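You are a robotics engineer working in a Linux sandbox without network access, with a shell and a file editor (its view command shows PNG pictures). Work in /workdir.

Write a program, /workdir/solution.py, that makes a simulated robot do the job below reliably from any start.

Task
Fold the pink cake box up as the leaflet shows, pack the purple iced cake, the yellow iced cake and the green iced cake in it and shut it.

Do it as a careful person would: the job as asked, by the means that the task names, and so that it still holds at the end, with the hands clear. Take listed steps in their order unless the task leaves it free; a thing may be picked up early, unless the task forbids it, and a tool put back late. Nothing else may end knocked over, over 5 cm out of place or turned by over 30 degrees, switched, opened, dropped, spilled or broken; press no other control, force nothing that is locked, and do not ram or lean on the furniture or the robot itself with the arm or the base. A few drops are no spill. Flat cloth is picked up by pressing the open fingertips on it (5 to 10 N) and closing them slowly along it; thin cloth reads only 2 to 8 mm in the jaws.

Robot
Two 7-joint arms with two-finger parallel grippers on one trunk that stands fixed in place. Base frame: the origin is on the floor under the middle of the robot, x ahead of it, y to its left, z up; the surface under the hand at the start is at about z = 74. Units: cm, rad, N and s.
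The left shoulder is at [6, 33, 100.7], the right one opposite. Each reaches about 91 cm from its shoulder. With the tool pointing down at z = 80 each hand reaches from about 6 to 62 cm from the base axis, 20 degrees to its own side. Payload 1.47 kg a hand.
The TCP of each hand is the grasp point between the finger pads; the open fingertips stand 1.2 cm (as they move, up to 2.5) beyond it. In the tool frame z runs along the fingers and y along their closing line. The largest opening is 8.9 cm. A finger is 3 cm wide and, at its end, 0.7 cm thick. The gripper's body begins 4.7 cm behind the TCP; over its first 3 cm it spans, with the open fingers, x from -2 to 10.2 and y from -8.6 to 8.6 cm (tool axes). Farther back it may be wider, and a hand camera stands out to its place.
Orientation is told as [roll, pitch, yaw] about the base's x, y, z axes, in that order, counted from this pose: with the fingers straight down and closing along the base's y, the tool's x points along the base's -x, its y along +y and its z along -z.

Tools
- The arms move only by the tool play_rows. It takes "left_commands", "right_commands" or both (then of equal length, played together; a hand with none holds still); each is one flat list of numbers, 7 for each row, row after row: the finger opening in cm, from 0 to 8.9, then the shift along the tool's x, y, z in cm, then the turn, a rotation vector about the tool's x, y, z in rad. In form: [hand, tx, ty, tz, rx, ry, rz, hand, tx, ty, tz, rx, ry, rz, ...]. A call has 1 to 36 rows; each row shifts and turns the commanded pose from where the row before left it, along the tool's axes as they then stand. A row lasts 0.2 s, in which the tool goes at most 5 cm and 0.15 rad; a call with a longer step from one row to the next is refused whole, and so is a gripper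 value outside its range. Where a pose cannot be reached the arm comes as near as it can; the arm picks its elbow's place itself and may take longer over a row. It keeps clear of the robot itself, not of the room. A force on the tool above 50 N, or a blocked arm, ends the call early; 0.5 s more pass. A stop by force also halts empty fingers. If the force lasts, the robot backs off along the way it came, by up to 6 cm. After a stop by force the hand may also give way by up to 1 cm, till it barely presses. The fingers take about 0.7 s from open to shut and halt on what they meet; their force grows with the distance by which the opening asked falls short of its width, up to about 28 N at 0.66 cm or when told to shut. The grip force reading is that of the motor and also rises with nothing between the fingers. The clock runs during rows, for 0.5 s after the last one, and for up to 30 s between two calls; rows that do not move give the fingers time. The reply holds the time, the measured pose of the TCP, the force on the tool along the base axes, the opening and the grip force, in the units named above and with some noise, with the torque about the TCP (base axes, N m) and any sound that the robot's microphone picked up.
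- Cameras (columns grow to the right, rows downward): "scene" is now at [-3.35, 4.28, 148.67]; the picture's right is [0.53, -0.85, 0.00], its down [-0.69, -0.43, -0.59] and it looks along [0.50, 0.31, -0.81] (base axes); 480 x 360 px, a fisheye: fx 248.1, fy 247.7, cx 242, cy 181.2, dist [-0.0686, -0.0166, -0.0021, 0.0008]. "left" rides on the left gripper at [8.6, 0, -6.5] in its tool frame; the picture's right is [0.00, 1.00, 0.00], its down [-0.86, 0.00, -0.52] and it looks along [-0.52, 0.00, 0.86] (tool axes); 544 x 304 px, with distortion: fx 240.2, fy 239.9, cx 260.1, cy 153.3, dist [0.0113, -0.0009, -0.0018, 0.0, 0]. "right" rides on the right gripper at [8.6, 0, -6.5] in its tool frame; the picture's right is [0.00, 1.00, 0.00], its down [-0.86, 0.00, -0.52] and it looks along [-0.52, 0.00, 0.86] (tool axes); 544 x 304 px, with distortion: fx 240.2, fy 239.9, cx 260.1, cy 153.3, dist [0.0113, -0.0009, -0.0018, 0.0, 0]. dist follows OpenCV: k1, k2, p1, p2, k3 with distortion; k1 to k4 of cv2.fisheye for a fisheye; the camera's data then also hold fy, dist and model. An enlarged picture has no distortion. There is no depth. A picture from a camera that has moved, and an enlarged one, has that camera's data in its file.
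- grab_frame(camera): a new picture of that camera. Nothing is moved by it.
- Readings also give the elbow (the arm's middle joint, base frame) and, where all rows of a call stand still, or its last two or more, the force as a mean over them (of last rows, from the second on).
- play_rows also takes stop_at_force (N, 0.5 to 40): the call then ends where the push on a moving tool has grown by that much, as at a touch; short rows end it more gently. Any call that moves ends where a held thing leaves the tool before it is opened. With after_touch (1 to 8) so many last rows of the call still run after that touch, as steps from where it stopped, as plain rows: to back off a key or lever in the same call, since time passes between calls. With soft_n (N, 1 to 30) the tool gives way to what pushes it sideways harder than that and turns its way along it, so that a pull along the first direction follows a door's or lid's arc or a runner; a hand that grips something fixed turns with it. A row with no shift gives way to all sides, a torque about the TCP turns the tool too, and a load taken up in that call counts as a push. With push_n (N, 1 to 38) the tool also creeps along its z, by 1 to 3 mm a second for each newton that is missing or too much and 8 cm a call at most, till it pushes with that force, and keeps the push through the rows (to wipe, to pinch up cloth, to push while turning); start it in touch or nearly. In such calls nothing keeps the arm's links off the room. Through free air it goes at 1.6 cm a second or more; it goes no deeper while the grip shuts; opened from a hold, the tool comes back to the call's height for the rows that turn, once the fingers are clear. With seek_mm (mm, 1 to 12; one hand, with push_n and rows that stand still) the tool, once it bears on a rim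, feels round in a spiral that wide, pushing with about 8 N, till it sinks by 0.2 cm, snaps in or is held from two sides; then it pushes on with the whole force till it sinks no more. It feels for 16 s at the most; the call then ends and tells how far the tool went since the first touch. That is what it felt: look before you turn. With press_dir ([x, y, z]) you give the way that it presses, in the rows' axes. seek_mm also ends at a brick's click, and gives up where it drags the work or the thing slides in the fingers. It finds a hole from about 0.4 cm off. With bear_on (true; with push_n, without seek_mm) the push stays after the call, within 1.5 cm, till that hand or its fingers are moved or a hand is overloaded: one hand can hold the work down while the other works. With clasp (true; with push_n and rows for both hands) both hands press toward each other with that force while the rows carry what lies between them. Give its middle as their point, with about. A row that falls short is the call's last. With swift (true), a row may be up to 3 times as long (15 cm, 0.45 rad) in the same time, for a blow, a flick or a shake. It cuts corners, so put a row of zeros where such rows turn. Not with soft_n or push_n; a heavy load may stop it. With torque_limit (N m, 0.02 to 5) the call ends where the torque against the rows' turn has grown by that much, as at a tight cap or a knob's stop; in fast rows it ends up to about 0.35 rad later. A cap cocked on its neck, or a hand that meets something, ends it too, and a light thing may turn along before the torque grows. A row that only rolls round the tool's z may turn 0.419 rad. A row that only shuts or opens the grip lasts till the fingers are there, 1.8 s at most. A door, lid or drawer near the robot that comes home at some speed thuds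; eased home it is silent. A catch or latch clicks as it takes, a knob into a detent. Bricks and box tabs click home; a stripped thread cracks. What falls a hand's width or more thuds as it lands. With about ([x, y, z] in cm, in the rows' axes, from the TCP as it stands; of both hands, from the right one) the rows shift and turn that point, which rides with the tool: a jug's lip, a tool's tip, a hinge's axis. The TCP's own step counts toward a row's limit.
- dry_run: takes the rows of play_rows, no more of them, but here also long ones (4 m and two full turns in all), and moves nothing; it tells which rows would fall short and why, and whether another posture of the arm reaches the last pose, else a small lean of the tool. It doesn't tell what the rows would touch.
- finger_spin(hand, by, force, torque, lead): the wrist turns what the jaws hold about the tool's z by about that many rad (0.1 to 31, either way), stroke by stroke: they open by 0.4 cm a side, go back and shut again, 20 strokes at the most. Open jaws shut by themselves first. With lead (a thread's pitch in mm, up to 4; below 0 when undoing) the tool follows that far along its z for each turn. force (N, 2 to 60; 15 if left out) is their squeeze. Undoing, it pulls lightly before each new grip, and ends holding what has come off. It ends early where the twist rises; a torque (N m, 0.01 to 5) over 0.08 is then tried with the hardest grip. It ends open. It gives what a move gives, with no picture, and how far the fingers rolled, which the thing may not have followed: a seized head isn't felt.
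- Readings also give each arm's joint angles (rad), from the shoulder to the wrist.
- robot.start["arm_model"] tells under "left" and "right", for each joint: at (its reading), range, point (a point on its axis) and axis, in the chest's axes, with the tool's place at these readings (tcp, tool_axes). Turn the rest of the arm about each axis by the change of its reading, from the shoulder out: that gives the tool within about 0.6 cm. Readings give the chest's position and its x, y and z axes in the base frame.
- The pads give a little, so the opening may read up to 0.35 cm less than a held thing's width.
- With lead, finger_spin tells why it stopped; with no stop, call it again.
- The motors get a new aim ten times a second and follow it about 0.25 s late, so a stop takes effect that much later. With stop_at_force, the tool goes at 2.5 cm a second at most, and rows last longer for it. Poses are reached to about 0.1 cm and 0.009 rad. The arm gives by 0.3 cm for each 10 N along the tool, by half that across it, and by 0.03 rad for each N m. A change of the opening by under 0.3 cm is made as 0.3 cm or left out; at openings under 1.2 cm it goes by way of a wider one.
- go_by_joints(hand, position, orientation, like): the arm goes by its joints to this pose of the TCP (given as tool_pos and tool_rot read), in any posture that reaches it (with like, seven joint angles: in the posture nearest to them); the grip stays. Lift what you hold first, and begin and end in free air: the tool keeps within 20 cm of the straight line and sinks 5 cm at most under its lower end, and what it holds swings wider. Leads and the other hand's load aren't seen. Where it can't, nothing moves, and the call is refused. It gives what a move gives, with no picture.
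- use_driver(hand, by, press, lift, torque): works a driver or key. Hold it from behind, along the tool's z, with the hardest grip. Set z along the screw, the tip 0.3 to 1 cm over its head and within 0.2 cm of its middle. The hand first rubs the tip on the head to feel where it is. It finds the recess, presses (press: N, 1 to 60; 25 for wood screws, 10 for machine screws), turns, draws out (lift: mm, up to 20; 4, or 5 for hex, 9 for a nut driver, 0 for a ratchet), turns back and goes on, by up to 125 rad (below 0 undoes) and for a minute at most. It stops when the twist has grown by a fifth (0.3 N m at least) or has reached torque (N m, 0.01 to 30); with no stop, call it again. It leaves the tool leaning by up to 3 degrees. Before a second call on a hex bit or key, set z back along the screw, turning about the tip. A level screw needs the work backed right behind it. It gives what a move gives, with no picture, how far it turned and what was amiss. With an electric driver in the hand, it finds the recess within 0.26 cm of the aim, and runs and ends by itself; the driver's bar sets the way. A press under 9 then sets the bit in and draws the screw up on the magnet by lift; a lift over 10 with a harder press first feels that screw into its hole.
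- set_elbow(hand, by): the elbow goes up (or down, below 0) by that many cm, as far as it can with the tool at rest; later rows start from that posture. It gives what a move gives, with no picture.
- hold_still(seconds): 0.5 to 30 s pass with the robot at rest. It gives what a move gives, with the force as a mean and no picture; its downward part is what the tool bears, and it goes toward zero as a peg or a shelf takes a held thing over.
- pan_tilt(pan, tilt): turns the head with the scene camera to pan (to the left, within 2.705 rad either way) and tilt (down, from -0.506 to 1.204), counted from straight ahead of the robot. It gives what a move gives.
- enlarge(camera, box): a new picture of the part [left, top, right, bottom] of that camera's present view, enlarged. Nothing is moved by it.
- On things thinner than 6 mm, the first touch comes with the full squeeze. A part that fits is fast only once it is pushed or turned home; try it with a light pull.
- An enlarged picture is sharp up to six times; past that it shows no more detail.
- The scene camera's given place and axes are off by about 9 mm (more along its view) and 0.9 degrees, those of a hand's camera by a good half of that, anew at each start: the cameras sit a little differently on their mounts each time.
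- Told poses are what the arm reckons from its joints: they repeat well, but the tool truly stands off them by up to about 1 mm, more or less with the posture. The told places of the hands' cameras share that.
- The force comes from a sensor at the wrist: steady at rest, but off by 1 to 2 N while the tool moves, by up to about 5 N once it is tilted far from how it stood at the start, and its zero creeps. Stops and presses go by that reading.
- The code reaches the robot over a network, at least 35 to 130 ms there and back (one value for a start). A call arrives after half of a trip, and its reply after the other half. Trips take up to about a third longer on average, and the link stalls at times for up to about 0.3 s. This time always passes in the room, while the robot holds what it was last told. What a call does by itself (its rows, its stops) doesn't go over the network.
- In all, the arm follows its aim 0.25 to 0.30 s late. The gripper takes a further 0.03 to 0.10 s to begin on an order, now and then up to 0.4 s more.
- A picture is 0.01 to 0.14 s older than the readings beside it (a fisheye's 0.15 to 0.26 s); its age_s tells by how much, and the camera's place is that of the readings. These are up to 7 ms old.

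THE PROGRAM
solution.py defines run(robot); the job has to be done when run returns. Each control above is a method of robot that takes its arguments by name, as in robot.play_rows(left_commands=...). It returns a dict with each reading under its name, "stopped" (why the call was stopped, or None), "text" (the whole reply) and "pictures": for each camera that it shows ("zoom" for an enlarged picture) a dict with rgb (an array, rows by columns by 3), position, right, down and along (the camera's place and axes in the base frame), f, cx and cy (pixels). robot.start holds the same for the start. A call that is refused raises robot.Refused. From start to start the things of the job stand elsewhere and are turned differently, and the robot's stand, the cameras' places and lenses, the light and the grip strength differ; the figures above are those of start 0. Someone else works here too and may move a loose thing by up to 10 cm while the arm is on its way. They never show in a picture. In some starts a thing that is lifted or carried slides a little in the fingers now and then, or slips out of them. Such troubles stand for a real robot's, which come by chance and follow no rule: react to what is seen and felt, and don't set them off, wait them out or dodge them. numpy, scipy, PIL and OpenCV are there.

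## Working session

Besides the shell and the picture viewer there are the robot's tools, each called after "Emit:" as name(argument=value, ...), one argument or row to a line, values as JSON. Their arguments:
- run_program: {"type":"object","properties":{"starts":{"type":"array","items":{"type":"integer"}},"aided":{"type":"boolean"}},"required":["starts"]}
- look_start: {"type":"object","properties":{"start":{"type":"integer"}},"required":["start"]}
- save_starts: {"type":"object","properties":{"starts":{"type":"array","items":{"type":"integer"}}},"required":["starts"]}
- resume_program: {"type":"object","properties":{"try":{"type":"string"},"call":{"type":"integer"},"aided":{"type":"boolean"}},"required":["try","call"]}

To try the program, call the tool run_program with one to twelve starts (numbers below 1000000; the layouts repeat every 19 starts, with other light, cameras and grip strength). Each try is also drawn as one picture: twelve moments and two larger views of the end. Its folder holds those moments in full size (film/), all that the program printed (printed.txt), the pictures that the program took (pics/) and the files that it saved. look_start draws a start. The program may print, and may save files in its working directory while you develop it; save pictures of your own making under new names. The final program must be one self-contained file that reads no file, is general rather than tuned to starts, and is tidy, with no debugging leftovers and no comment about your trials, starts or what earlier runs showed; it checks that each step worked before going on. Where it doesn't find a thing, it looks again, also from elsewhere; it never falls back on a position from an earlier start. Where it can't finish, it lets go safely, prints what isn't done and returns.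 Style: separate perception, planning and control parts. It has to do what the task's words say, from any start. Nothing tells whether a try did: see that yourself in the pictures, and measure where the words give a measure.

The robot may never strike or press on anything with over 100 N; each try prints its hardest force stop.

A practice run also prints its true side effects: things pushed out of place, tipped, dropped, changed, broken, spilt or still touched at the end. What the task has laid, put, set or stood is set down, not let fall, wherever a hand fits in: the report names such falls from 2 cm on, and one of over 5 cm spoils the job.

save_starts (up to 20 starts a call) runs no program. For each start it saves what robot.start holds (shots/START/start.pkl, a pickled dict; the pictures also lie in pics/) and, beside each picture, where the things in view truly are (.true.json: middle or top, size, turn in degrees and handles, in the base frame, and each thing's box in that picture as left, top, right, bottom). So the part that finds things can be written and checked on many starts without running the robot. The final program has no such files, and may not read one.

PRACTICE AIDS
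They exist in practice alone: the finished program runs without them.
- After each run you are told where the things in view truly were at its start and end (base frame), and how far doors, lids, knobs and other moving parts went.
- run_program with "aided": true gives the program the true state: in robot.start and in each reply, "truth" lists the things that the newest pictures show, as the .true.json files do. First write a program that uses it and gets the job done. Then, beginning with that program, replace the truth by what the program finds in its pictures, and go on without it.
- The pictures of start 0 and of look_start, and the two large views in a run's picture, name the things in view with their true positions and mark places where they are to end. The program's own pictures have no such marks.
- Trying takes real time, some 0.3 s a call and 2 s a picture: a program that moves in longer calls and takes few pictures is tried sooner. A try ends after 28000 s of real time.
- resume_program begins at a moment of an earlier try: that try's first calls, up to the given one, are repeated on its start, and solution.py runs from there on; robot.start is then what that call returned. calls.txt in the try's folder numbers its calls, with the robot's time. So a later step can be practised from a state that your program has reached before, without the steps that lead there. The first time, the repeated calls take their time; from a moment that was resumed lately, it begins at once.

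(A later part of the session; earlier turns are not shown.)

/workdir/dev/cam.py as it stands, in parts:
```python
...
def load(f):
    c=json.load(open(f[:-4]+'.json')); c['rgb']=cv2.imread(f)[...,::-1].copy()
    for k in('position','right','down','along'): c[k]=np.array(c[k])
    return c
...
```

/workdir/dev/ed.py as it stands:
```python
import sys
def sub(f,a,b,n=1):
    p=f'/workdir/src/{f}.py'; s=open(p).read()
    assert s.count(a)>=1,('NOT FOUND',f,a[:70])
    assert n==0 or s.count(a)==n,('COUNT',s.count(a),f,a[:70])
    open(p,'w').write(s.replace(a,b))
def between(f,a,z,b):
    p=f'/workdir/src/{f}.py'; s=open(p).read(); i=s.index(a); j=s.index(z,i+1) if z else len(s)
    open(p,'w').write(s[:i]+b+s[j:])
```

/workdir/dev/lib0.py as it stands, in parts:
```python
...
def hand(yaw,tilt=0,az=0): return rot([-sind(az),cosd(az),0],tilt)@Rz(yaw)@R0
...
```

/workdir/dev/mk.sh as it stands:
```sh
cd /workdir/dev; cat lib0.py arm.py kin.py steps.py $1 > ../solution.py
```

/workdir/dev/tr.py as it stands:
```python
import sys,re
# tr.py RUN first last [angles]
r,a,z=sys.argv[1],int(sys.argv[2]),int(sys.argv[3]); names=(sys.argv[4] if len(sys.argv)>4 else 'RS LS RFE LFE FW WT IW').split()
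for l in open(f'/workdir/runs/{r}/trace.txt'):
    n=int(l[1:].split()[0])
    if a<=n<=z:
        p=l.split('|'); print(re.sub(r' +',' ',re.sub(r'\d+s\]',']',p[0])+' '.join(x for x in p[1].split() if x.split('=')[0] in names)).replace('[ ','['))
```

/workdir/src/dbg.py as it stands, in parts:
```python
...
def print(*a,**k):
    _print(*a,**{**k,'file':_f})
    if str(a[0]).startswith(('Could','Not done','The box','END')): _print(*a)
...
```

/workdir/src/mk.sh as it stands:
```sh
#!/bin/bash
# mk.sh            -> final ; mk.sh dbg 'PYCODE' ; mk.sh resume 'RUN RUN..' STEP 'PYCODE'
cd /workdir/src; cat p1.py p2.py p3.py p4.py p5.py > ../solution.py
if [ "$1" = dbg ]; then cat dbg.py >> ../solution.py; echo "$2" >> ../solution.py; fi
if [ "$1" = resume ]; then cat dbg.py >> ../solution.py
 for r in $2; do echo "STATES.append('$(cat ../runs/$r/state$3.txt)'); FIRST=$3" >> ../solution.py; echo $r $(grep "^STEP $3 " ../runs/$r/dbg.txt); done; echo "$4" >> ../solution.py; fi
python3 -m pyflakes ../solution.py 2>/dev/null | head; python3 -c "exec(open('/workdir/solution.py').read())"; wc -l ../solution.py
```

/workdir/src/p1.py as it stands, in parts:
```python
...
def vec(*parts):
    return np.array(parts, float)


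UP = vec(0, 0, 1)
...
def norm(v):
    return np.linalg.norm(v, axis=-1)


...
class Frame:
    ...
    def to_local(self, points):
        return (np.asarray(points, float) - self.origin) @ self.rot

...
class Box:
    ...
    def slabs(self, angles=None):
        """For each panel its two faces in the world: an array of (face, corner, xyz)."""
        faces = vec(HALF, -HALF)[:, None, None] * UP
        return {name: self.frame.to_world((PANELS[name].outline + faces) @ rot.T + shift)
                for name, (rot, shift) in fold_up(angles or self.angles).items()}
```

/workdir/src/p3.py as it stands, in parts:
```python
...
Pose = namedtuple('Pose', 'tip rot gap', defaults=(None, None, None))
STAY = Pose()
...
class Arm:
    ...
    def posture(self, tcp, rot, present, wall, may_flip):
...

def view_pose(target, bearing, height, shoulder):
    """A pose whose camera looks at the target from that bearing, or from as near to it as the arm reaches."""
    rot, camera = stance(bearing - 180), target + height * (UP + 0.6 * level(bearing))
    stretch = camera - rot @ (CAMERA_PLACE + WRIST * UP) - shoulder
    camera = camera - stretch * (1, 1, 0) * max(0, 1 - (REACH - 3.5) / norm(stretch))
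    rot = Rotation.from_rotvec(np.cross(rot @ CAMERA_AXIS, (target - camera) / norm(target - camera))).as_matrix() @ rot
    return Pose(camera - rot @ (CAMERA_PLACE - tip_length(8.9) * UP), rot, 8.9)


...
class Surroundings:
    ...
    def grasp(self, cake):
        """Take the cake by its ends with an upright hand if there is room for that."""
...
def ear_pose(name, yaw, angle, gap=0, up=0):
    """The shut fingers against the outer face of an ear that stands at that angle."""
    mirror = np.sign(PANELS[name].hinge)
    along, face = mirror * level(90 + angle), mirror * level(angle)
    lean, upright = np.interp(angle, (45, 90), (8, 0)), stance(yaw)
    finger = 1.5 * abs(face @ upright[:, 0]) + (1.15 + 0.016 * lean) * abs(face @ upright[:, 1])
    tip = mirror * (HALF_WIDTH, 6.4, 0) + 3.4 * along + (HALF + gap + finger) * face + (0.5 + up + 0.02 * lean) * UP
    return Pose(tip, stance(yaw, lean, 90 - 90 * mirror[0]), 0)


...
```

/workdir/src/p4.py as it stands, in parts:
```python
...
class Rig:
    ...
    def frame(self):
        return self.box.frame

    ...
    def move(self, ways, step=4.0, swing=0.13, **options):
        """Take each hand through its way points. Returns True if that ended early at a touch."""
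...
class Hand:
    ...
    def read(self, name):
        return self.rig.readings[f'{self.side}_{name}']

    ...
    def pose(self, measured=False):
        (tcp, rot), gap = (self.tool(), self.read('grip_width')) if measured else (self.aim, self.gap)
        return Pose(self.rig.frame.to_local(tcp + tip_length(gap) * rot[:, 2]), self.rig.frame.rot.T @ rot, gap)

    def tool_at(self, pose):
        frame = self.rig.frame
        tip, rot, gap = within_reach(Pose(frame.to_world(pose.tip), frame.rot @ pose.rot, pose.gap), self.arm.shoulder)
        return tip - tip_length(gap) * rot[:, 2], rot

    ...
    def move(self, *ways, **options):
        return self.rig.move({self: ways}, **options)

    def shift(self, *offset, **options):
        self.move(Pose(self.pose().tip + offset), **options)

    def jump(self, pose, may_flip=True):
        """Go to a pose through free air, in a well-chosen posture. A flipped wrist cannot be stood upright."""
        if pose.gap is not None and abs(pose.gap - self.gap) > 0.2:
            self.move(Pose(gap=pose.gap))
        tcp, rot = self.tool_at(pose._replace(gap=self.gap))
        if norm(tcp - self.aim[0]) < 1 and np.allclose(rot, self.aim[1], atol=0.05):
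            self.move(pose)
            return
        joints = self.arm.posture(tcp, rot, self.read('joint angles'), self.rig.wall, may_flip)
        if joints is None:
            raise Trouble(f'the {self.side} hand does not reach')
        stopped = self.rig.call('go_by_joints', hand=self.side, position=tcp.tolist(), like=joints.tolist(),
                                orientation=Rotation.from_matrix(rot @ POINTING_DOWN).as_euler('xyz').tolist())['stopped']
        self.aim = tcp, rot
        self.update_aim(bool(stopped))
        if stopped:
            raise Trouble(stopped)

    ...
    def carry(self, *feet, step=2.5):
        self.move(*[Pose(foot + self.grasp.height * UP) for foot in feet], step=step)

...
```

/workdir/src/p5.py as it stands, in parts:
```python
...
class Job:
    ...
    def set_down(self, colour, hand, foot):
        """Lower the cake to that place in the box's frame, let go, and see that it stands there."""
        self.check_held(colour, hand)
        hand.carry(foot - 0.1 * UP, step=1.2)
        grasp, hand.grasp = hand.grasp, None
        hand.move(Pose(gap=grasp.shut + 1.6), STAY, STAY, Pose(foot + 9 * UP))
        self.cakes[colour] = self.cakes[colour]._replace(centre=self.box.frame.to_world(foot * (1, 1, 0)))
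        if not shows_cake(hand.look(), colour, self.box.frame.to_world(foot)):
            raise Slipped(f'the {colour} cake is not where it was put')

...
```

View /workdir/runs/065_start31/film.png

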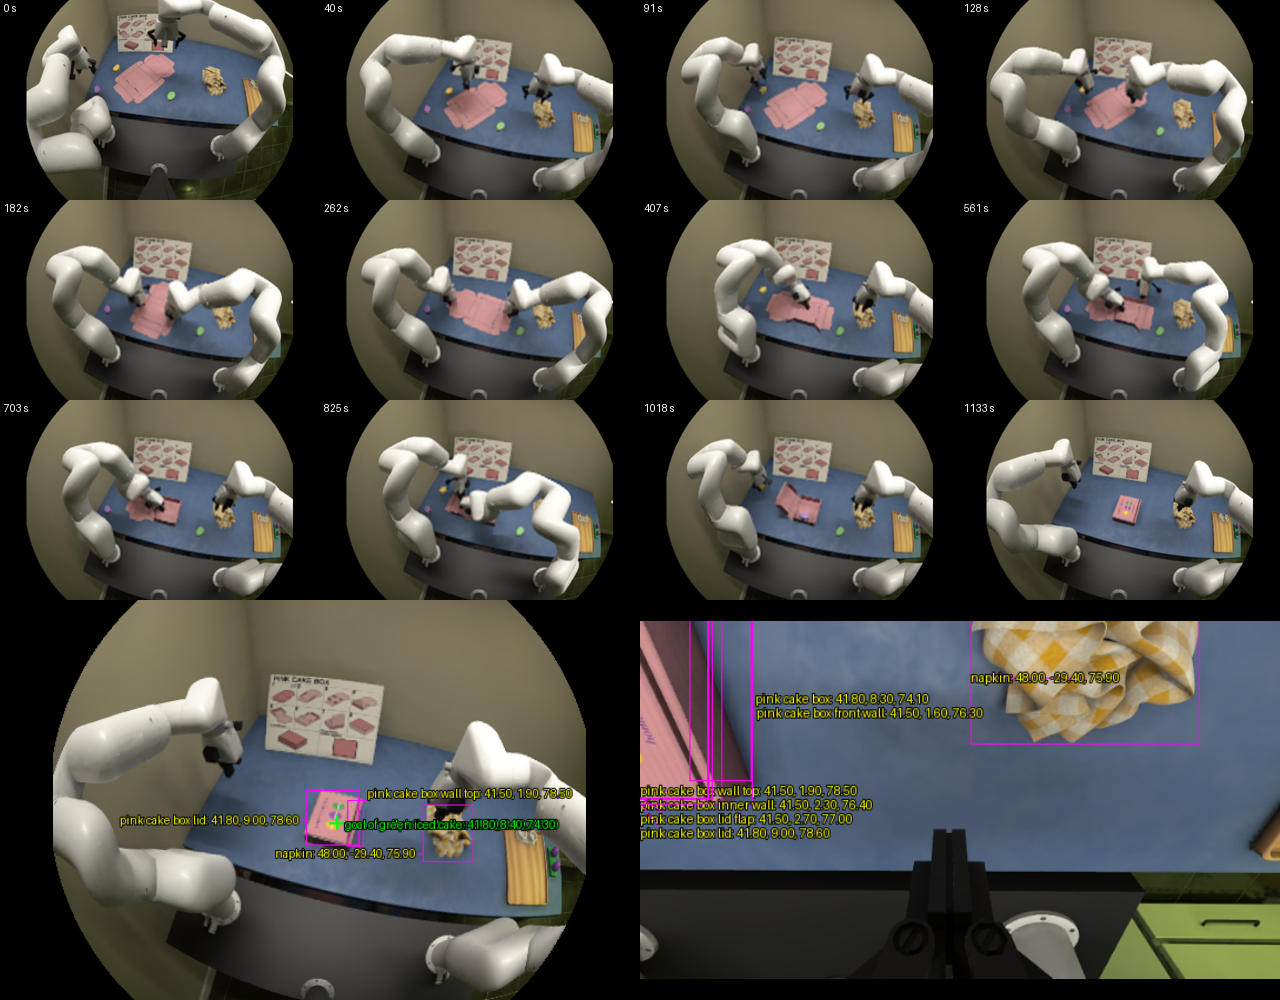

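```bash
cd /workdir && for d in runs/05[7-9]_* runs/06[0-4]_*; do c=$(grep -h "^Could\|^Not done" $d/dbg.txt 2>/dev/null | cut -c1-90 | sort | uniq -c | tr '\n' ';'); [ -n "$c" ] && echo "$(basename $d): $c"; done; python3 - <<'EOF'
import glob,re
import numpy as np
# jumps in the fitted box frame between consecutive fits outside the slide
for d in sorted(glob.glob('/workdir/runs/06[24]_*')+glob.glob('/workdir/runs/05[78]_*')):
    step=None; last=None; out=[]
    for l in open(d+'/dbg.txt'):
        if l.startswith('STEP'): step=int(l.split()[1])
        m=re.match(r'\s+fit \[(\d+) .*at \[\s*([-\d.]+)\s+([-\d.]+)\s+[-\d.]+\s*\] ([-\d.]+)',l)
        if m:
            p=np.array([float(m[2]),float(m[3])])
            if last is not None and step!=1 and np.linalg.norm(p-last)>1.0: out.append((step,int(m[1]),round(float(np.linalg.norm(p-last)),1)))
            last=p
    if out: print(d[-12:],out)
EOF
```

```text
057_start0:       1 Could not roll the inner wall over the ears: the tabs did not click home;
057_start15:       3 Could not pack the purple cake: the purple cake does not keep still;      1 Not done: pack the purple cake, pack the yellow cake, pack the green cake, shut the lid;
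057_start2:       1 Could not slide the blank into place: the right hand came down on something;
057_start4:       1 Could not fold the flap: the edge slipped off the pad;      1 Could not fold the near side: the edge slipped off the pad;
057_start5:       3 Could not pack the purple cake: the purple cake does not keep still;      1 Not done: pack the purple cake, pack the yellow cake, pack the green cake, shut the lid;
057_start6:       1 Could not slide the blank into place: the blank does not get there;
057_start9:       1 Could not raise the front wall: it stands at 0 degrees;
058_start10:       1 Could not pack the purple cake: stopped in row 15 (left hand): the held thing left the too;      3 Could not pack the purple cake: the purple cake does not keep still;      1 Could not roll the inner wall over the ears: the tabs did not click home;      1 Not done: pack the purple cake, pack the yellow cake, pack the green cake, shut the lid;
058_start11:       1 Could not pack the green cake: stopped in row 3 (right hand): the held thing left the tool;
058_start15:       1 Could not slide the blank into place: stopped in row 11 (right hand): the force on the too;
058_start17:       4 Could not roll the inner wall over the ears: the tabs did not click home;      1 Not done: roll the inner wall over the ears, fold the near wing, fold the far wing, fold t;
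058_start7:       1 Could not pack the green cake: stopped in row 1 (right hand): the held thing left the tool;
058_start8:       1 Could not pack the yellow cake: stopped in row 4 (left hand): the held thing left the tool;
061_start12:       1 Could not slide the blank into place: the blank does not get there;
061_start17:       1 Could not slide the blank into place: the blank does not get there;
062_start17:       1 Could not fold the far side: the edge slipped off the pad;      3 Could not fold the far wing: the edge slipped off the pad;
062_start26:       1 Could not fold the far wing: the edge slipped off the pad;
062_start30:       1 Could not fold the far side: the edge slipped off the pad;      3 Could not fold the far wing: the edge slipped off the pad;      1 Could not pack the yellow cake: stopped in row 5 (left hand): the held thing left the tool;
062_start31:       3 Could not roll the inner wall over the ears: the tabs did not click home;      1 Could not roll the inner wall over the ears: the wall jams;      1 Not done: roll the inner wall over the ears, fold the near wing, fold the far wing, fold t;
062_start33:       3 Could not fold the far wing: the edge slipped off the pad;      1 Could not pack the green cake: stopped in row 5 (right hand): the held thing left the tool;
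063_start31:       1 Could not roll the inner wall over the ears: the tabs did not click home;
064_start19:       1 Could not pack the yellow cake: stopped in row 5 (left hand): the held thing left the tool;
064_start22:       1 Could not slide the blank into place: stopped in row 3 (right hand): the held thing left t;
064_start31:       2 Could not shut the lid: stopped in row 35 (left hand): the force on the tool passed its li;      2 Could not shut the lid: the lid jams;      1 Not done: shut the lid;
s/057_start0 [(0, 24, 1.5)]
s/057_start1 [(0, 24, 2.4)]
/057_start15 [(0, 24, 2.2)]
/057_start16 [(0, 24, 3.6)]
s/057_start2 [(0, 24, 1.2)]
s/057_start5 [(0, 24, 2.7)]
s/057_start9 [(0, 24, 2.2)]
/058_start11 [(0, 24, 1.3)]
/058_start13 [(0, 24, 1.6)]
/058_start14 [(0, 24, 1.2)]
/058_start15 [(0, 24, 2.2)]
/058_start18 [(0, 24, 1.1)]
s/058_start5 [(0, 24, 2.7)]
/062_start17 [(7, 320, 1.4)]
/062_start26 [(0, 24, 1.2)]
/062_start27 [(0, 24, 2.2)]
/062_start30 [(15, 712, 1.7)]
/062_start31 [(0, 24, 1.0)]
/062_start32 [(0, 24, 1.5)]
/062_start33 [(0, 24, 2.1)]
/062_start34 [(0, 24, 4.6)]
/062_start37 [(0, 24, 1.8)]
/064_start19 [(7, 300, 1.2)]
/064_start20 [(0, 24, 1.2)]
/064_start22 [(0, 24, 1.3)]
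/064_start23 [(0, 24, 1.4)]
/064_start24 [(0, 24, 1.9)]
/064_start25 [(0, 24, 2.0)]
/064_start28 [(0, 24, 1.3)]
/064_start31 [(0, 24, 1.0)]
/064_start35 [(0, 24, 1.7)]
```

```bash
cd /workdir && cat dev/logs.py; python3 - <<'EOF'
import glob,re,pickle
import numpy as np
for d in sorted(glob.glob('/workdir/runs/06[24]_*')+glob.glob('/workdir/runs/05[78]_*')):
    try: L=pickle.load(open(d+'/log.pkl','rb'))
    except Exception as e: continue
    out=[]
    for c in ('purple','yellow','green'):
        last=None
        for e in L:
            t=e['truth'].get(c+' iced cake')
            if e['kind']=='share' and e['colour']==c and t and t['centre'][2]>76: break
            if t:
                p=np.array(t['centre'])
                if last is not None and np.linalg.norm(p-last)>1: out.append((c,e['n'],e['kind'],(p-last).round(1).tolist()))
                last=p
    last=None
    for e in L:
        t=e['truth'].get('pink cake box')
        if e['n']>60: break
        if t:
            p=np.array(t['centre'])
            if last is not None and np.linalg.norm(p-last)>1: out.append(('box',e['n'],(p-last).round(1).tolist()))
            last=p
    if out: print(d[-12:],out)
EOF
```

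```text
import pickle,glob,sys,time
exec(''.join(open(f'/workdir/src/p{i}.py').read() for i in (1,2,3)))
np.set_printoptions(precision=2,suppress=True,linewidth=200)
def entries(pattern,kind=None):
    for f in sorted(glob.glob(f'/workdir/runs/{pattern}/**/log.pkl',recursive=True)):
        for e in pickle.load(open(f,'rb')):
            if kind in (None,e['kind']): e['run']=f.split('/')[3]; yield e
def unpack(e):
    box=Box(Frame(*e['frame'])); box.angles=dict(e['angles']); box.loose=set(e['loose']); cams={}; pics=[]
    for name,cast,err,d in e['pics']:
        c=cams.setdefault(name,Camera(name)); c.cast,c.error=cast.copy(),err.copy()
        pics.append(Picture({**d,'rgb':cv2.imdecode(d['rgb'],1)},c))
    return box,pics
def tile(ims,cols,w,out='/tmp/a.png',labels=None):
    ims=[cv2.resize(np.clip(i,0,255).astype('u1'),(w,int(w*i.shape[0]/i.shape[1])),interpolation=cv2.INTER_AREA if i.shape[1]>w else cv2.INTER_CUBIC) for i in ims]; h=max(i.shape[0] for i in ims)
    ims=[np.pad(i,((0,h-i.shape[0]),(0,0),(0,0))) for i in ims]
    for i,l in zip(ims,labels or []): cv2.putText(i,l,(3,12),0,0.42,(255,255,0))
    while len(ims)%cols: ims.append(ims[0]*0)
    cv2.imwrite(out,np.vstack([np.hstack(ims[i:i+cols]) for i in range(0,len(ims),cols)])[...,::-1])
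s/057_start0 [('green', 54, 'share', [6.1, -7.1, 0.0])]
/057_start16 [('yellow', 54, 'share', [8.7, -3.3, 0.0])]
s/057_start2 [('green', 61, 'fit', [-1.8, -5.5, 0.0])]
/058_start15 [('purple', 535, 'share', [-5.3, -1.8, 0.0])]
/064_start19 [('yellow', 538, 'share', [4.6, 4.6, 0.0])]
/064_start24 [('yellow', 164, 'fit', [7.4, -2.7, 0.0])]
/064_start28 [('purple', 540, 'share', [-9.7, 0.3, 0.0])]
```

```bash
cd /workdir && for d in 058_start10 058_start11 058_start7 058_start8 062_start30 062_start33 064_start19 064_start22; do echo "== $d"; grep -B3 -A7 "^Could.*held thing" runs/$d/dbg.txt | cut -c1-150; done
```

```text
== 058_start10
    share [554 962s] purple 1 [ 0.29 -0.07  1.32] 34.0 0 [0.0, 0.0]
    share [558 966s] purple 1 [ 0.09 -0.17  1.52] 34.0 0 [0.9, 0.1]
    STOP [561 975s] stopped in row 15 (left hand): the held thing left the tool; the commanded pose is now the measured one
Could not pack the purple cake: stopped in row 15 (left hand): the held thing left the tool; the commanded pose is now the measured one
    fit [570 988s] rs 0.88/228 at [47.99  2.87 73.88] 0.8 err [-0.11  0.07] -0.2
    cake [575 994s] purple 1 NONE [60.9, 4.0, 75.2]
    cake [580 1001s] purple 1 NONE [60.9, 4.0, 75.2]
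    cake [585 1008s] purple 1 NONE [60.9, 4.0, 75.2]
    cake [590 1014s] purple 1 NONE [60.9, 4.0, 75.2]
    cake [595 1020s] purple 1 NONE [60.9, 4.0, 75.2]
    cake [600 1027s] purple 1 [59.92  3.61] 33 0.83 err [-0.98 -0.39] -60 0
== 058_start11
    share [591 986s] green 1 [-0.07  0.17  1.27] 170.0 0 [0.0, 0.0]
    share [594 989s] green 1 [-0.07  0.17  1.27] 170.0 0 [0.0, 0.0]
    STOP [596 992s] stopped in row 3 (right hand): the held thing left the tool; the commanded pose is now the measured one
Could not pack the green cake: stopped in row 3 (right hand): the held thing left the tool; the commanded pose is now the measured one
    fit [605 1003s] rs 0.90/282 at [47.39 12.34 73.93] -1.5 err [-0.21  0.04] 0.5
    cake [610 1008s] green 1 [ 38.55 -10.89] -12 0.11 err [ 0.05 -0.19] 1 0
    share [613 1010s] green 1 [-0.05  0.19  1.27] 167.0 0 [0.1, 0.0]
    share [616 1013s] green 1 [-0.05  0.19  1.27] 167.0 0 [0.0, 0.1]
    share [620 1017s] green 1 [-0.05  0.09  1.67] 167.0 0 [0.1, 1.5]
    share [625 1025s] green 1 [ 0.1  -0.02  1.67] 87.0 1 [0.0, 1.6]
    share [629 1030s] green 1 [ 0.1  -0.02  1.3 ] 87.0 0 [0.0, 0.1]
== 058_start7
    share [613 992s] green 1 [-0.08  0.04  1.22] 144.0 0 [0.0, 0.0]
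    share [617 996s] green 1 [0.02 0.04 1.52] 144.0 0 [0.1, 1.2]
    STOP [618 996s] stopped in row 1 (right hand): the held thing left the tool; the commanded pose is now the measured one
Could not pack the green cake: stopped in row 1 (right hand): the held thing left the tool; the commanded pose is now the measured one
    fit [627 1007s] rs 0.84/269 at [50.25  7.96 73.98] -2.5 err [-0.05  0.06] -0.5
    cake [632 1012s] green 1 [ 58.84 -13.35] -36 0.13 err [ 0.04 -0.05] 0 0
    share [635 1014s] green 1 [-0.04  0.05  1.22] 144.0 0 [0.0, 0.1]
    share [638 1017s] green 1 [-0.04  0.05  1.22] 144.0 0 [0.0, 0.2]
    share [642 1021s] green 1 [-0.04 -0.05  1.52] 144.0 0 [0.2, 2.0]
    share [647 1029s] green 1 [0.03 0.05 1.52] 88.0 0 [0.1, 1.8]
    share [651 1033s] green 1 [0.03 0.05 1.25] 88.0 0 [0.0, 0.0]
== 058_start8
    share [560 976s] yellow 1 [-0.02 -0.26  1.22] -174.0 0 [0.2, 0.0]
    share [564 980s] yellow 1 [-0.02 -0.16  1.42] -174.0 0 [1.8, 0.1]
    STOP [565 982s] stopped in row 4 (left hand): the held thing left the tool; the commanded pose is now the measured one
Could not pack the yellow cake: stopped in row 4 (left hand): the held thing left the tool; the commanded pose is now the measured one
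    fit [574 994s] rs 0.93/259 at [47.69  2.54 73.98] -2.9 err [-0.21 -0.06] 0.1
    cake [579 999s] yellow 1 [64.88 35.15] 4 0.13 err [0.08 0.25] 1 0
    share [582 1002s] yellow 1 [-0.08 -0.25  1.22] -177.0 0 [0.0, 0.1]
    share [585 1005s] yellow 1 [-0.08 -0.25  1.22] -177.0 0 [0.1, 0.0]
    share [589 1009s] yellow 1 [-0.08 -0.15  1.52] -177.0 0 [2.0, 0.1]
    share [594 1019s] yellow 1 [ 0.18 -0.04  1.52] -94.0 0 [1.3, 0.0]
    share [598 1024s] yellow 1 [ 0.18 -0.14  1.25] -94.0 0 [0.0, 0.2]
== 062_start30
    share [697 1157s] yellow 1 [0.09 0.02 1.15] 119.0 0 [1.3, 0.1]
    share [702 1165s] yellow 1 [0.17 0.02 0.85] 95.0 0 [1.2, 0.0]
    STOP [703 1167s] stopped in row 5 (left hand): the held thing left the tool; the commanded pose is now the measured one
Could not pack the yellow cake: stopped in row 5 (left hand): the held thing left the tool; the commanded pose is now the measured one
    fit [712 1176s] rs 0.81/240 at [47.35 14.68 73.95] 3.3 err [-0.15  0.18] 1.3
    fit [712 1176s] rs 0.80/234 at [47.35 14.69 73.95] 3.3 err [-0.15  0.19] 1.3
    cake [717 1182s] yellow 1 [47.19 14.96] -77 0.42 err [-0.41 -0.24] 7 0
    share [720 1185s] yellow 1 [0.41 0.24 1.55] 96.0 0 [0.1, 0.0]
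    share [723 1188s] yellow 1 [0.41 0.24 1.55] 96.0 0 [0.1, 0.1]
    share [727 1192s] yellow 1 [0.41 0.14 1.75] 95.0 0 [0.3, 1.5]
    share [732 1199s] yellow 1 [0.38 0.01 1.75] 86.0 0 [0.1, 1.6]
== 062_start33
    share [678 1149s] green 1 [0.18 0.13 1.21] 129.0 0 [0.1, 1.5]
    share [683 1157s] green 1 [ 0.2  -0.02  1.21] 84.0 0 [0.0, 1.4]
    STOP [684 1159s] stopped in row 5 (right hand): the held thing left the tool; the commanded pose is now the measured one
Could not pack the green cake: stopped in row 5 (right hand): the held thing left the tool; the commanded pose is now the measured one
    fit [693 1169s] rs 0.88/254 at [47.48 12.17 73.99] -6.5 err [-0.02 -0.03] -1.5
    cake [698 1175s] green 1 [52.24 12.03] 83 0.18 err [-0.26 -0.27] -1 0
    share [701 1178s] green 1 [0.26 0.27 1.51] 84.0 0 [0.1, 0.0]
    share [704 1181s] green 1 [0.26 0.27 1.51] 84.0 0 [0.0, 0.1]
    share [708 1186s] green 1 [0.06 0.07 1.51] 84.0 0 [0.2, 1.4]
    share [711 1190s] green 1 [-0.01  0.09  1.61] 84.0 0 [0.0, 1.0]
    share [715 1195s] green 1 [-0.01  0.09  1.21] 83.0 0 [0.1, 0.1]
== 064_start19
    share [580 1022s] yellow 1 [-0.21 -0.2   1.24] 139.0 0 [1.7, 0.2]
    share [585 1033s] yellow 1 [ 0.25 -0.08  1.24] -98.0 0 [1.1, 0.0]
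    STOP [586 1036s] stopped in row 5 (left hand): the held thing left the tool; the commanded pose is now the measured one
Could not pack the yellow cake: stopped in row 5 (left hand): the held thing left the tool; the commanded pose is now the measured one
    fit [595 1045s] rs 0.99/275 at [49.96 13.28 73.96] -8.9 err [-0.14  0.08] 0.1
    cake [600 1051s] yellow 1 [49.69 13.77] 88 0.34 err [-0.61 -0.03] 6 0
    share [603 1055s] yellow 1 [0.61 0.03 1.54] -98.0 0 [0.0, 0.0]
    share [606 1058s] yellow 1 [0.61 0.03 1.54] -98.0 0 [0.0, 0.1]
    share [610 1063s] yellow 1 [ 0.71 -0.07  1.84] -99.0 0 [0.1, 1.3]
    share [615 1070s] yellow 1 [ 0.65 -0.18  1.84] -106.0 0 [0.1, 1.8]
    share [619 1075s] yellow 1 [ 0.65 -0.18  1.27] -106.0 0 [0.0, 0.0]
== 064_start22
    share [77 107s] green 1 [ 0.07 -0.03  1.24] -53.0 0 [0.1, 0.0]
    STOP [78 109s] stopped in row 5 (right hand): the held thing left the tool; the commanded pose is now the measured one
    STOP [80 111s] stopped in row 3 (right hand): the held thing left the tool; the commanded pose is now the measured one
Could not slide the blank into place: stopped in row 3 (right hand): the held thing left the tool; the commanded pose is now the measured one
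    fit [92 125s] lrs 0.96/320 at [37.86 22.27 73.96] -92.3 err [ 0.06 -0.03] -0.3
    cake [97 130s] green 1 [42.06  3.47] -53 0.13 err [-0.14  0.07] 0 0
    share [100 133s] green 1 [ 0.14 -0.07  1.24] -53.0 0 [0.0, 0.0]
    share [103 136s] green 1 [ 0.14 -0.07  1.24] -53.0 0 [0.0, 0.2]
    share [107 140s] green 1 [0.14 0.03 1.44] -53.0 1 [0.1, 0.9]
    share [110 144s] green 1 [0.1  0.09 1.44] -53.0 1 [0.1, 1.3]
    share [114 148s] green 1 [-0.   -0.01  1.24] -53.0 0 [0.1, 0.0]
```

```bash
cd /workdir && for d in 064_start19 062_start30 062_start33; do echo "== $d"; grep "^STEP\|fit " runs/$d/dbg.txt | sed -n '/STEP 2 /,$p' | awk '/^STEP/{s=$2} /fit/{print s, $0}' | sed 's/  */ /g; s/fit //' | cut -c1-90 | awk '{k=$1; if(k!=p) print; p=k}' ; done; python3 dev/tr.py 064_start19 580 592 'BW'; python3 dev/tr.py 062_start30 697 709 'BW'
```

```text
== 064_start19
2 [169 254s] lrs 0.98/389 at [49.72 12.27 73.96] -3.3 err [-0.08 0.07] -0.3
3 [209 333s] lrs 0.98/329 at [49.86 12.32 73.96] -3.3 err [-0.04 0.02] -0.3
4 [244 402s] ls 0.85/198 at [49.86 12.33 73.96] -3.2 err [-0.04 0.03] -0.2
5 [255 428s] ls 0.88/135 at [49.88 12.49 73.96] -3.2 err [-0.02 0.19] -0.2
6 [272 462s] lrs 0.96/274 at [49.86 12.31 73.96] -3.3 err [-0.04 0.01] -0.3
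7 [293 506s] rs 0.91/135 at [49.9 12.29 73.96] -3.3 err [-0.1 -0.01] -0.3
8 [316 556s] rs 0.91/201 at [49.9 13.3 73.96] -8.8 err [-0.1 -0. ] 0.2
9 [343 612s] rs 0.83/138 at [49.79 13.12 73.96] -9.1 err [-0.11 0.02] -0.1
10 [367 656s] lrs 0.93/423 at [49.67 12.94 73.96] -9.3 err [-0.03 0.04] -0.3
11 [404 728s] lrs 0.95/266 at [49.89 13.12 73.96] -9.2 err [-0.01 0.12] -0.2
12 [442 800s] lrs 0.94/353 at [49.91 13.18 73.96] -9.1 err [-0.09 0.08] -0.1
13 [482 866s] lrs 0.93/393 at [50.02 13.28 73.96] -9.0 err [-0.08 0.08] 0.0
14 [500 917s] rs 0.99/276 at [49.96 13.29 73.96] -8.9 err [-0.14 0.09] 0.1
15 [530 961s] rs 0.99/274 at [49.96 13.28 73.96] -8.9 err [-0.14 0.08] 0.1
16 [625 1081s] rs 0.95/264 at [49.96 13.25 73.96] -8.9 err [-0.14 0.05] 0.1
17 [655 1115s] rs 0.83/287 at [49.96 13.22 73.96] -8.9 err [-0.14 0.02] 0.1
== 062_start30
2 [212 305s] lrs 0.78/287 at [47.22 12.12 73.95] 0.2 err [0.22 0.12] 1.2
3 [250 380s] lrs 0.77/258 at [47.27 12.11 73.95] 0.2 err [0.27 0.11] 1.2
4 [312 489s] ls 0.83/176 at [47.36 12.28 73.95] 0.4 err [0.16 0.08] 1.4
5 [323 511s] ls 0.58/91 at [47.38 12.42 73.95] 0.4 err [0.18 0.22] 1.4
6 [340 544s] lrs 0.85/215 at [47.32 12.21 73.95] 0.4 err [0.22 0.01] 1.4
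7 [361 583s] rs 0.87/112 at [47.37 12.23 73.95] 0.3 err [0.27 0.03] 1.3
8 [373 607s] rs 0.80/157 at [47.37 12.27 73.95] 0.3 err [0.27 0.07] 1.3
9 [399 662s] rs 0.80/109 at [47.38 12.28 73.95] 0.3 err [0.28 0.08] 1.3
10 [424 702s] lrs 0.67/311 at [47.31 12.27 73.95] 0.4 err [0.21 0.07] 1.4
11 [462 771s] lrs 0.82/202 at [47.47 12.51 73.95] 0.4 err [0.27 0.11] 1.4
12 [577 964s] lrs 0.75/301 at [47.59 12.65 73.95] 0.6 err [0.19 0.05] 1.6
13 [633 1054s] lrs 0.77/315 at [47.65 12.82 73.95] 0.6 err [0.15 0.12] 1.6
14 [651 1103s] rs 0.78/237 at [47.14 12.96 73.95] 2.2 err [-0.16 0.06] 1.2
15 [682 1142s] rs 0.82/247 at [47.16 12.98 73.95] 2.2 err [-0.14 0.08] 1.2
16 [742 1210s] rs 0.80/240 at [47.39 14.65 73.95] 3.3 err [-0.11 0.15] 1.3
17 [772 1244s] rs 0.93/340 at [47.62 14.62 73.95] 3.6 err [0.12 0.12] 1.6
== 062_start33
2 [191 283s] lrs 0.79/315 at [46.98 11.77 73.99] -3.9 err [-0.02 -0.03] -0.9
3 [230 358s] lrs 0.83/273 at [46.9 11.83 73.99] -4.2 err [-0.1 -0.07] -1.2
4 [264 425s] ls 0.89/194 at [47.11 11.96 73.99] -4.0 err [ 0.01 -0.04] -1.0
5 [275 449s] ls 0.66/114 at [47.11 11.91 73.99] -4.0 err [0.01 0.01] -1.0
6 [292 483s] lrs 0.86/235 at [47.01 11.84 73.99] -4.0 err [ 0.01 -0.06] -1.0
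7 [312 524s] rs 0.86/139 at [47. 11.66 73.99] -4.1 err [ 0. -0.24] -1.1
8 [324 549s] rs 0.87/174 at [47.02 11.82 73.99] -4.2 err [-0.08 -0.08] -1.2
9 [350 605s] rs 0.85/131 at [46.8 11.9 73.99] -4.9 err [-0.3 -0. ] -1.9
10 [374 648s] lrs 0.71/327 at [46.92 11.84 73.99] -5.0 err [-0.08 -0.06] -1.0
11 [411 718s] lrs 0.83/205 at [47.1 11.97 73.99] -5.2 err [-0. -0.03] -1.2
12 [525 920s] lrs 0.79/272 at [47.22 12.19 73.99] -5.0 err [-0.08 -0.11] -1.0
13 [564 982s] lrs 0.87/316 at [47.27 12.21 73.99] -5.2 err [-0.13 -0.19] -1.2
14 [582 1032s] rs 0.82/235 at [47.45 12.16 73.99] -6.4 err [-0.05 -0.04] -1.4
15 [633 1095s] rs 0.83/241 at [47.45 12.17 73.99] -6.5 err [-0.05 -0.03] -1.5
16 [663 1134s] rs 0.89/257 at [47.47 12.16 73.99] -6.5 err [-0.03 -0.04] -1.5
17 [744 1226s] rs 0.90/300 at [47.5 12.1 73.99] -6.3 err [-0.1 -0.2] -1.3
[581 ] l 8 [15.51 35.06 3.64] d [0.01 0.06 0.04] g 5.43 0.7 F [-0.33 0.15 -0.4 ] BW=46
[583 ] l 21 [0.01 0.52 5.78] d [0.01 -0.08 -0.02] g 5.43 1.2 F [-0.72 0.09 -0.6 ] BW=46
[586 ] l 5 [0.09 0.53 0.79] d [0.09 -0.07 0.02] g 5.43 1.3 F [0.1 0.02 1.3 ] BW=46
[587 ] l 1 [0.06 0.53 0.69] d [-0.03 0. 0.09] g 5.43 2.8 F [-0.49 -0.08 1.5 ] BW=46
[588 ] l 3 [0.09 0.61 0.63] d [0.01 0.08 0.03] g 7.44 0.0 F [-0.77 -0.22 -0.3 ] BW=46
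[589 ] l 7 [0.02 0.57 4.64] d [-0.07 0.04 0.04] g 7.44 0.0 F [-0.59 -0.09 -0.5 ] BW=46
[590 ] l 3 [-0.05 0.54 14.63] d [-0.07 -0.05 -0.01] g 7.44 0.1 F [-0.58 -0.19 -0.6 ] BW=46
[592 ] r 1 [0.33 -27.87 18. ] d [-0.01 -0.02 0. ] g 2.97 0.0 F [0.13 -0.18 0.4 ] BW=46
[698 ] l 2 [15.52 33.64 3.58] d [0.02 0.01 -0.02] g 5.43 1.2 F [-0.06 1.1 -0.6 ] BW=47
[700 ] l 21 [-0.05 0.62 5.76] d [-0.05 0.02 -0.04] g 5.4 1.2 F [0.31 0.29 -0.4 ] BW=47
[703 ] l 5 [0.05 0.51 0.87] d [0.05 -0.09 0.1 ] g 5.43 2.1 F [0.33 0.79 1.5 ] BW=47
[704 ] l 1 [0.07 0.53 0.66] d [0.02 0.02 0.06] g 5.43 2.6 F [-0.86 1.03 1.6 ] BW=47
[705 ] l 3 [0.03 0.54 0.6 ] d [-0.02 0.02 -0. ] g 7.44 0.0 F [0.33 0.69 -0.2 ] BW=47
[706 ] l 7 [0.03 0.54 4.59] d [-0.01 0.02 -0.01] g 7.44 0.0 F [-0.28 0.61 -0.3 ] BW=47
[707 ] l 3 [0.02 0.6 14.55] d [-0.02 0.05 -0.04] g 7.44 0.0 F [-0.07 0.7 -0.4 ] BW=47
[709 ] r 1 [-4.23 -27.43 18.01] d [0.04 -0.07 0.01] g 2.97 0.0 F [0.19 -0.31 -0.4 ] BW=40
```

```bash
cd /workdir && python3 dev/tr.py 064_start19 266 302 'LS RS LFE RFE'; echo; grep -A6 "^STEP 7 " runs/064_start19/dbg.txt | cut -c1-150; n=$(grep "^STEP 7 " runs/064_start20/dbg.txt | sed 's/.*\[\([0-9]*\) .*/\1/'); python3 dev/tr.py 064_start20 $((n-12)) $((n+9)) 'LS RS LFE RFE'; python3 dev/tr.py 062_start17 305 322 'LS RS LFE RFE'
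```

```text
[273 ] l 1 [0.06 2.52 11.96] d [0.06 0.02 -0.04] g 0.0 22.1 F [-0.08 -0.31 -0.3 ] RS=87 LS=88 RFE=-38 LFE=-40
[274 ] l 24 [0.06 2.41 1.46] d [0.06 -0.09 -0.04] g 0.0 22.0 F [0.11 -0.19 -0.2 ] RS=87 LS=88 RFE=-38 LFE=-40
[275 ] l 8 [0.03 2.43 0.59] d [0.03 -0.07 0.59] g 0.0 22.5 F [0.11 -0.19 0.6 ] RS=87 LS=88 RFE=-38 LFE=-40
[276 ] l 4 [0.07 2.45 0.53] d [0.04 0.01 -0.06] g 0.0 21.9 F [-4.06 0.87 11.6 ] RS=87 LS=88 RFE=-38 LFE=-40
[277 ] l 6 [0.08 2.44 0.51] d [0.67 -0.18 -0.02] g 0.0 22.1 F [-1.07 -2.37 30.2 ] RS=87 LS=88 RFE=-38 LFE=-40
[278 ] l 4 [0.08 2.44 0.5 ] d [0.07 0.14 -0.01] g 0.0 21.6 F [-0.44 -1.13 29.8 ] RS=87 LS=88 RFE=-38 LFE=-40
[283 ] r 3 [12.93 -6.45 0.61] d [-0.07 -0.05 -0.05] g 0.0 21.3 F [-0.19 -0.21 0.1 ] RS=87 LS=88 RFE=-38 LFE=-40
[284 ] r 19 [5.45 -4.23 0.51] d [-0.02 -0.03 0.01] g 0.0 21.0 F [-0.5 0.07 0.1 ] RS=88 LS=88 RFE=148 LFE=-40
[286 ] r 13 [5.61 -8.82 9.53] d [-0.01 -0.04 -0. ] g 0.0 20.7 F [-0.09 -0.11 0.1 ] RS=88 LS=88 RFE=88 LFE=-40
[294 ] r 3 [-12.93 -6.22 0.64] d [0.05 -0.08 -0.02] g 0.0 20.6 F [0.21 -0.19 0.3 ] RS=88 LS=88 RFE=88 LFE=-40
[295 ] r 19 [-5.1 -5.8 0.36] d [0.37 -1.59 -0.14] g 0.0 22.2 F [-5.28 -26.15 8.3 ] RS=88 LS=92 RFE=88 LFE=94
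[297 ] r 13 [-5.65 -8.85 9.57] d [-0.04 -0.07 0.04] g 0.0 21.0 F [0.22 -0.29 0.3 ] RS=88 LS=91 RFE=88 LFE=55

STEP 7 [289 501s] fold the near front ear real 665 cpu 39
    fit [293 506s] rs 0.91/135 at [49.9  12.29 73.96] -3.3 err [-0.1  -0.01] -0.3
    fit [300 525s] rs 0.93/190 at [49.95 13.52 73.96] -8.7 err [-0.05  0.02] 0.3
    fit [300 525s] rs 0.93/190 at [49.95 13.52 73.96] -8.7 err [-0.05  0.02] 0.3
    crease near front ear 53.5 true 54.8
    fit [304 530s] rs 0.91/164 at [49.95 13.4  73.96] -8.7 err [-0.05  0.  ] 0.3
    fit [311 549s] rs 0.92/196 at [49.91 13.35 73.96] -8.8 err [-0.09  0.05] 0.2
[320 ] l 6 [0.11 2.42 0.46] d [0.54 -0.31 -0.02] g 0.0 22.4 F [-3.46 -1.36 30.2 ] RS=87 LS=87 RFE=-38 LFE=-40
[321 ] l 4 [0.11 2.43 0.46] d [0.19 0.08 0. ] g 0.0 22.6 F [-1.07 -1.66 30.9 ] RS=87 LS=87 RFE=-38 LFE=-40
[326 ] r 3 [13.05 -6.51 0.73] d [0.05 -0.03 0.07] g 0.0 22.7 F [-0. -0.1 0.2] RS=87 LS=87 RFE=-38 LFE=-40
[327 ] r 20 [5.44 -4.23 0.57] d [-0.03 -0.02 0.07] g 0.0 22.8 F [-0.21 -0.29 0.6 ] RS=88 LS=87 RFE=147 LFE=-40
[329 ] r 13 [5.57 -8.86 9.6 ] d [-0.05 -0.08 0.07] g 0.0 23.3 F [0.11 0.2 0.1 ] RS=88 LS=87 RFE=86 LFE=-39
[337 ] r 3 [-12.92 -6.47 0.67] d [0.08 0.05 0.01] g 0.0 23.4 F [0. 0. 0.1] RS=88 LS=87 RFE=86 LFE=-39
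[338 ] r 18 [-5.41 -4.23 0.54] d [0.06 -0.03 0.04] g 0.0 22.9 F [0.7 -0.02 0.5 ] RS=88 LS=88 RFE=86 LFE=149
[340 ] r 13 [-5.6 -8.82 9.63] d [0.01 -0.04 0.1 ] g 0.0 22.6 F [0.31 0.39 0.5 ] RS=88 LS=84 RFE=86 LFE=88
[306 ] r 13 [5.57 -8.79 9.62] d [-0.05 -0.01 0.09] g 0.0 22.6 F [0.16 0.42 0. ] RS=82 LS=86 RFE=85 LFE=-20
[314 ] r 3 [-12.69 -7.69 0.61] d [0.07 -0.02 -0.05] g 0.0 22.4 F [0.65 0.56 0. ] RS=82 LS=86 RFE=85 LFE=-20
[315 ] r 15 [-5.35 -5.6 0.4 ] d [0.11 -1.4 -0.1 ] g 0.0 22.6 F [-4.6 -27.54 9.9 ] RS=82 LS=92 RFE=85 LFE=94
[317 ] r 13 [-5.66 -8.74 9.61] d [-0.04 0.04 0.08] g 0.0 23.2 F [0.36 0.43 -0.2 ] RS=82 LS=88 RFE=85 LFE=55
```

```bash
cd /workdir && python3 - <<'EOF'
exec(open('/workdir/dev/ed.py').read())
sub('p3','''    """The shut fingers against the outer face of an ear that stands at that angle."""''','''    """The shut fingers against the outer face of an ear that stands at that angle. They rise a little on the way,
    so that the ear's end does not catch on the floor."""''')
sub('p3',"(0.5 + up + 0.02 * lean) * UP","(0.8 + up - 0.018 * lean) * UP")
sub('p3','''def view_pose(''','''def passing_height(box, start, end):
    """How high a fingertip has to go between two points (box frame): over a raised lid that is near its way."""
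    corners = box.frame.to_local(np.concatenate([slab[0] for slab in box.slabs().values()]))
    near = norm((np.linspace(start, end, 12)[:, None] - corners)[..., :2]).min(0) < 11
    top = corners[near, 2].max(initial=0)
    return top + 6 if top > 10 else 0


def view_pose(''')
between('p4','''    def jump(self''','''        tcp, rot = self.tool_at(pose._replace''','''    def jump(self, pose, may_flip=True):
        """Go to a pose through free air, and over the lid if that stands in the way."""
        if pose.gap is not None and abs(pose.gap - self.gap) > 0.2:
            self.move(Pose(gap=pose.gap))
        start = self.pose().tip
        height = passing_height(self.rig.box, start, pose.tip)
        if height > start[2]:
            self.shift(0, 0, height - start[2])
        self.swing(pose._replace(tip=vec(*pose.tip[:2], max(height, pose.tip[2]))), may_flip)
        if height > pose.tip[2]:
            self.move(pose)

    def swing(self, pose, may_flip):
        """Go to a pose by the joints, in a well-chosen posture. A flipped wrist cannot be stood upright."""
''')
sub('p5','''        hand.carry(foot - 0.1 * UP, step=1.2)
        grasp, hand.grasp = hand.grasp, None
        hand.move(Pose(gap=grasp.shut + 1.6), STAY, STAY, Pose(foot + 9 * UP))
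''','''        hand.carry(foot + UP, step=1.2)
        grasp, hand.grasp = hand.grasp, None
        hand.move(Pose(foot + (grasp.height - 0.1) * UP), STAY, step=0.6)
        hand.move(Pose(gap=grasp.shut + 1.6), STAY, STAY, Pose(foot + 9 * UP))
''')
EOF
sed -n '/def jump/,/def come_down/p' src/p4.py; grep -n "jump(" src/p5.py
```

```text
    def jump(self, pose, may_flip=True):
        """Go to a pose through free air, and over the lid if that stands in the way."""
        if pose.gap is not None and abs(pose.gap - self.gap) > 0.2:
            self.move(Pose(gap=pose.gap))
        start = self.pose().tip
        height = passing_height(self.rig.box, start, pose.tip)
        if height > start[2]:
            self.shift(0, 0, height - start[2])
        self.swing(pose._replace(tip=vec(*pose.tip[:2], max(height, pose.tip[2]))), may_flip)
        if height > pose.tip[2]:
            self.move(pose)

    def swing(self, pose, may_flip):
        """Go to a pose by the joints, in a well-chosen posture. A flipped wrist cannot be stood upright."""
        tcp, rot = self.tool_at(pose._replace(gap=self.gap))
        if norm(tcp - self.aim[0]) < 1 and np.allclose(rot, self.aim[1], atol=0.05):
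            self.move(pose)
            return
        joints = self.arm.posture(tcp, rot, self.read('joint angles'), self.rig.wall, may_flip)
        if joints is None:
            raise Trouble(f'the {self.side} hand does not reach')
        stopped = self.rig.call('go_by_joints', hand=self.side, position=tcp.tolist(), like=joints.tolist(),
                                orientation=Rotation.from_matrix(rot @ POINTING_DOWN).as_euler('xyz').tolist())['stopped']
        self.aim = tcp, rot
        self.update_aim(bool(stopped))
        if stopped:
            raise Trouble(stopped)

    def come_down(self, *ways, force=6):
55:        hand.jump(self.rig.local(vec(np.clip(x - 3, 36, 46), y, z + 18), stance(-180)))
63:            holder.jump(Pose(hold.spot + 12 * UP, hold.rot, 0))
118:            hand.jump(self.rig.local(*view_pose(target, bearing, 25, hand.arm.shoulder)))
151:            hand.jump(self.rig.local(*view_pose(target, 0, 29, hand.arm.shoulder)))
169:            self.right.jump(self.rig.local(vec(40, -35, NOMINAL_TABLE + 28), stance(-180)))
176:        self.left.jump(self.rig.local(self.box.frame.to_world(MIDDLE + 14 * UP), stance(-180), 0))
234:            hand.jump(self.rig.local(first.tip + 10 * UP, first.rot, 0))
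262:            hand.jump(self.rig.local(*grasp.at(expected.centre + 8.5 * UP)))
330:        hand.jump(hand.pose()._replace(rot=stance(-180)))
391:        hand.jump(lever.at(lever.length + 0.7, 10))
425:        hand.jump(at(start, 0.6, 9))
454:            hand.jump(above)
465:            hand.jump(regaining_wall()[0], may_flip=False)
468:        hand.jump(above, may_flip=False)
497:        right.jump(Pose(vec(0, -6.33, 12), stance(-180), 3))
498:        left.jump(Pose(vec(0, 24, 12), stance(-180), 3.6))
524:        right.jump(Pose(vec(0, -8, 12), stance(-180)))
527:        right.jump(Pose(wall_top + (0, -2, 8), stance(-180, 62, -90), 0))
567:        right.jump(Pose(vec(0, -14, 16), stance(-180)))
```

```bash
cd /workdir; src/mk.sh dbg 'TRIES=4; VERBOSE=False'
```

```text
1831 ../solution.py
```

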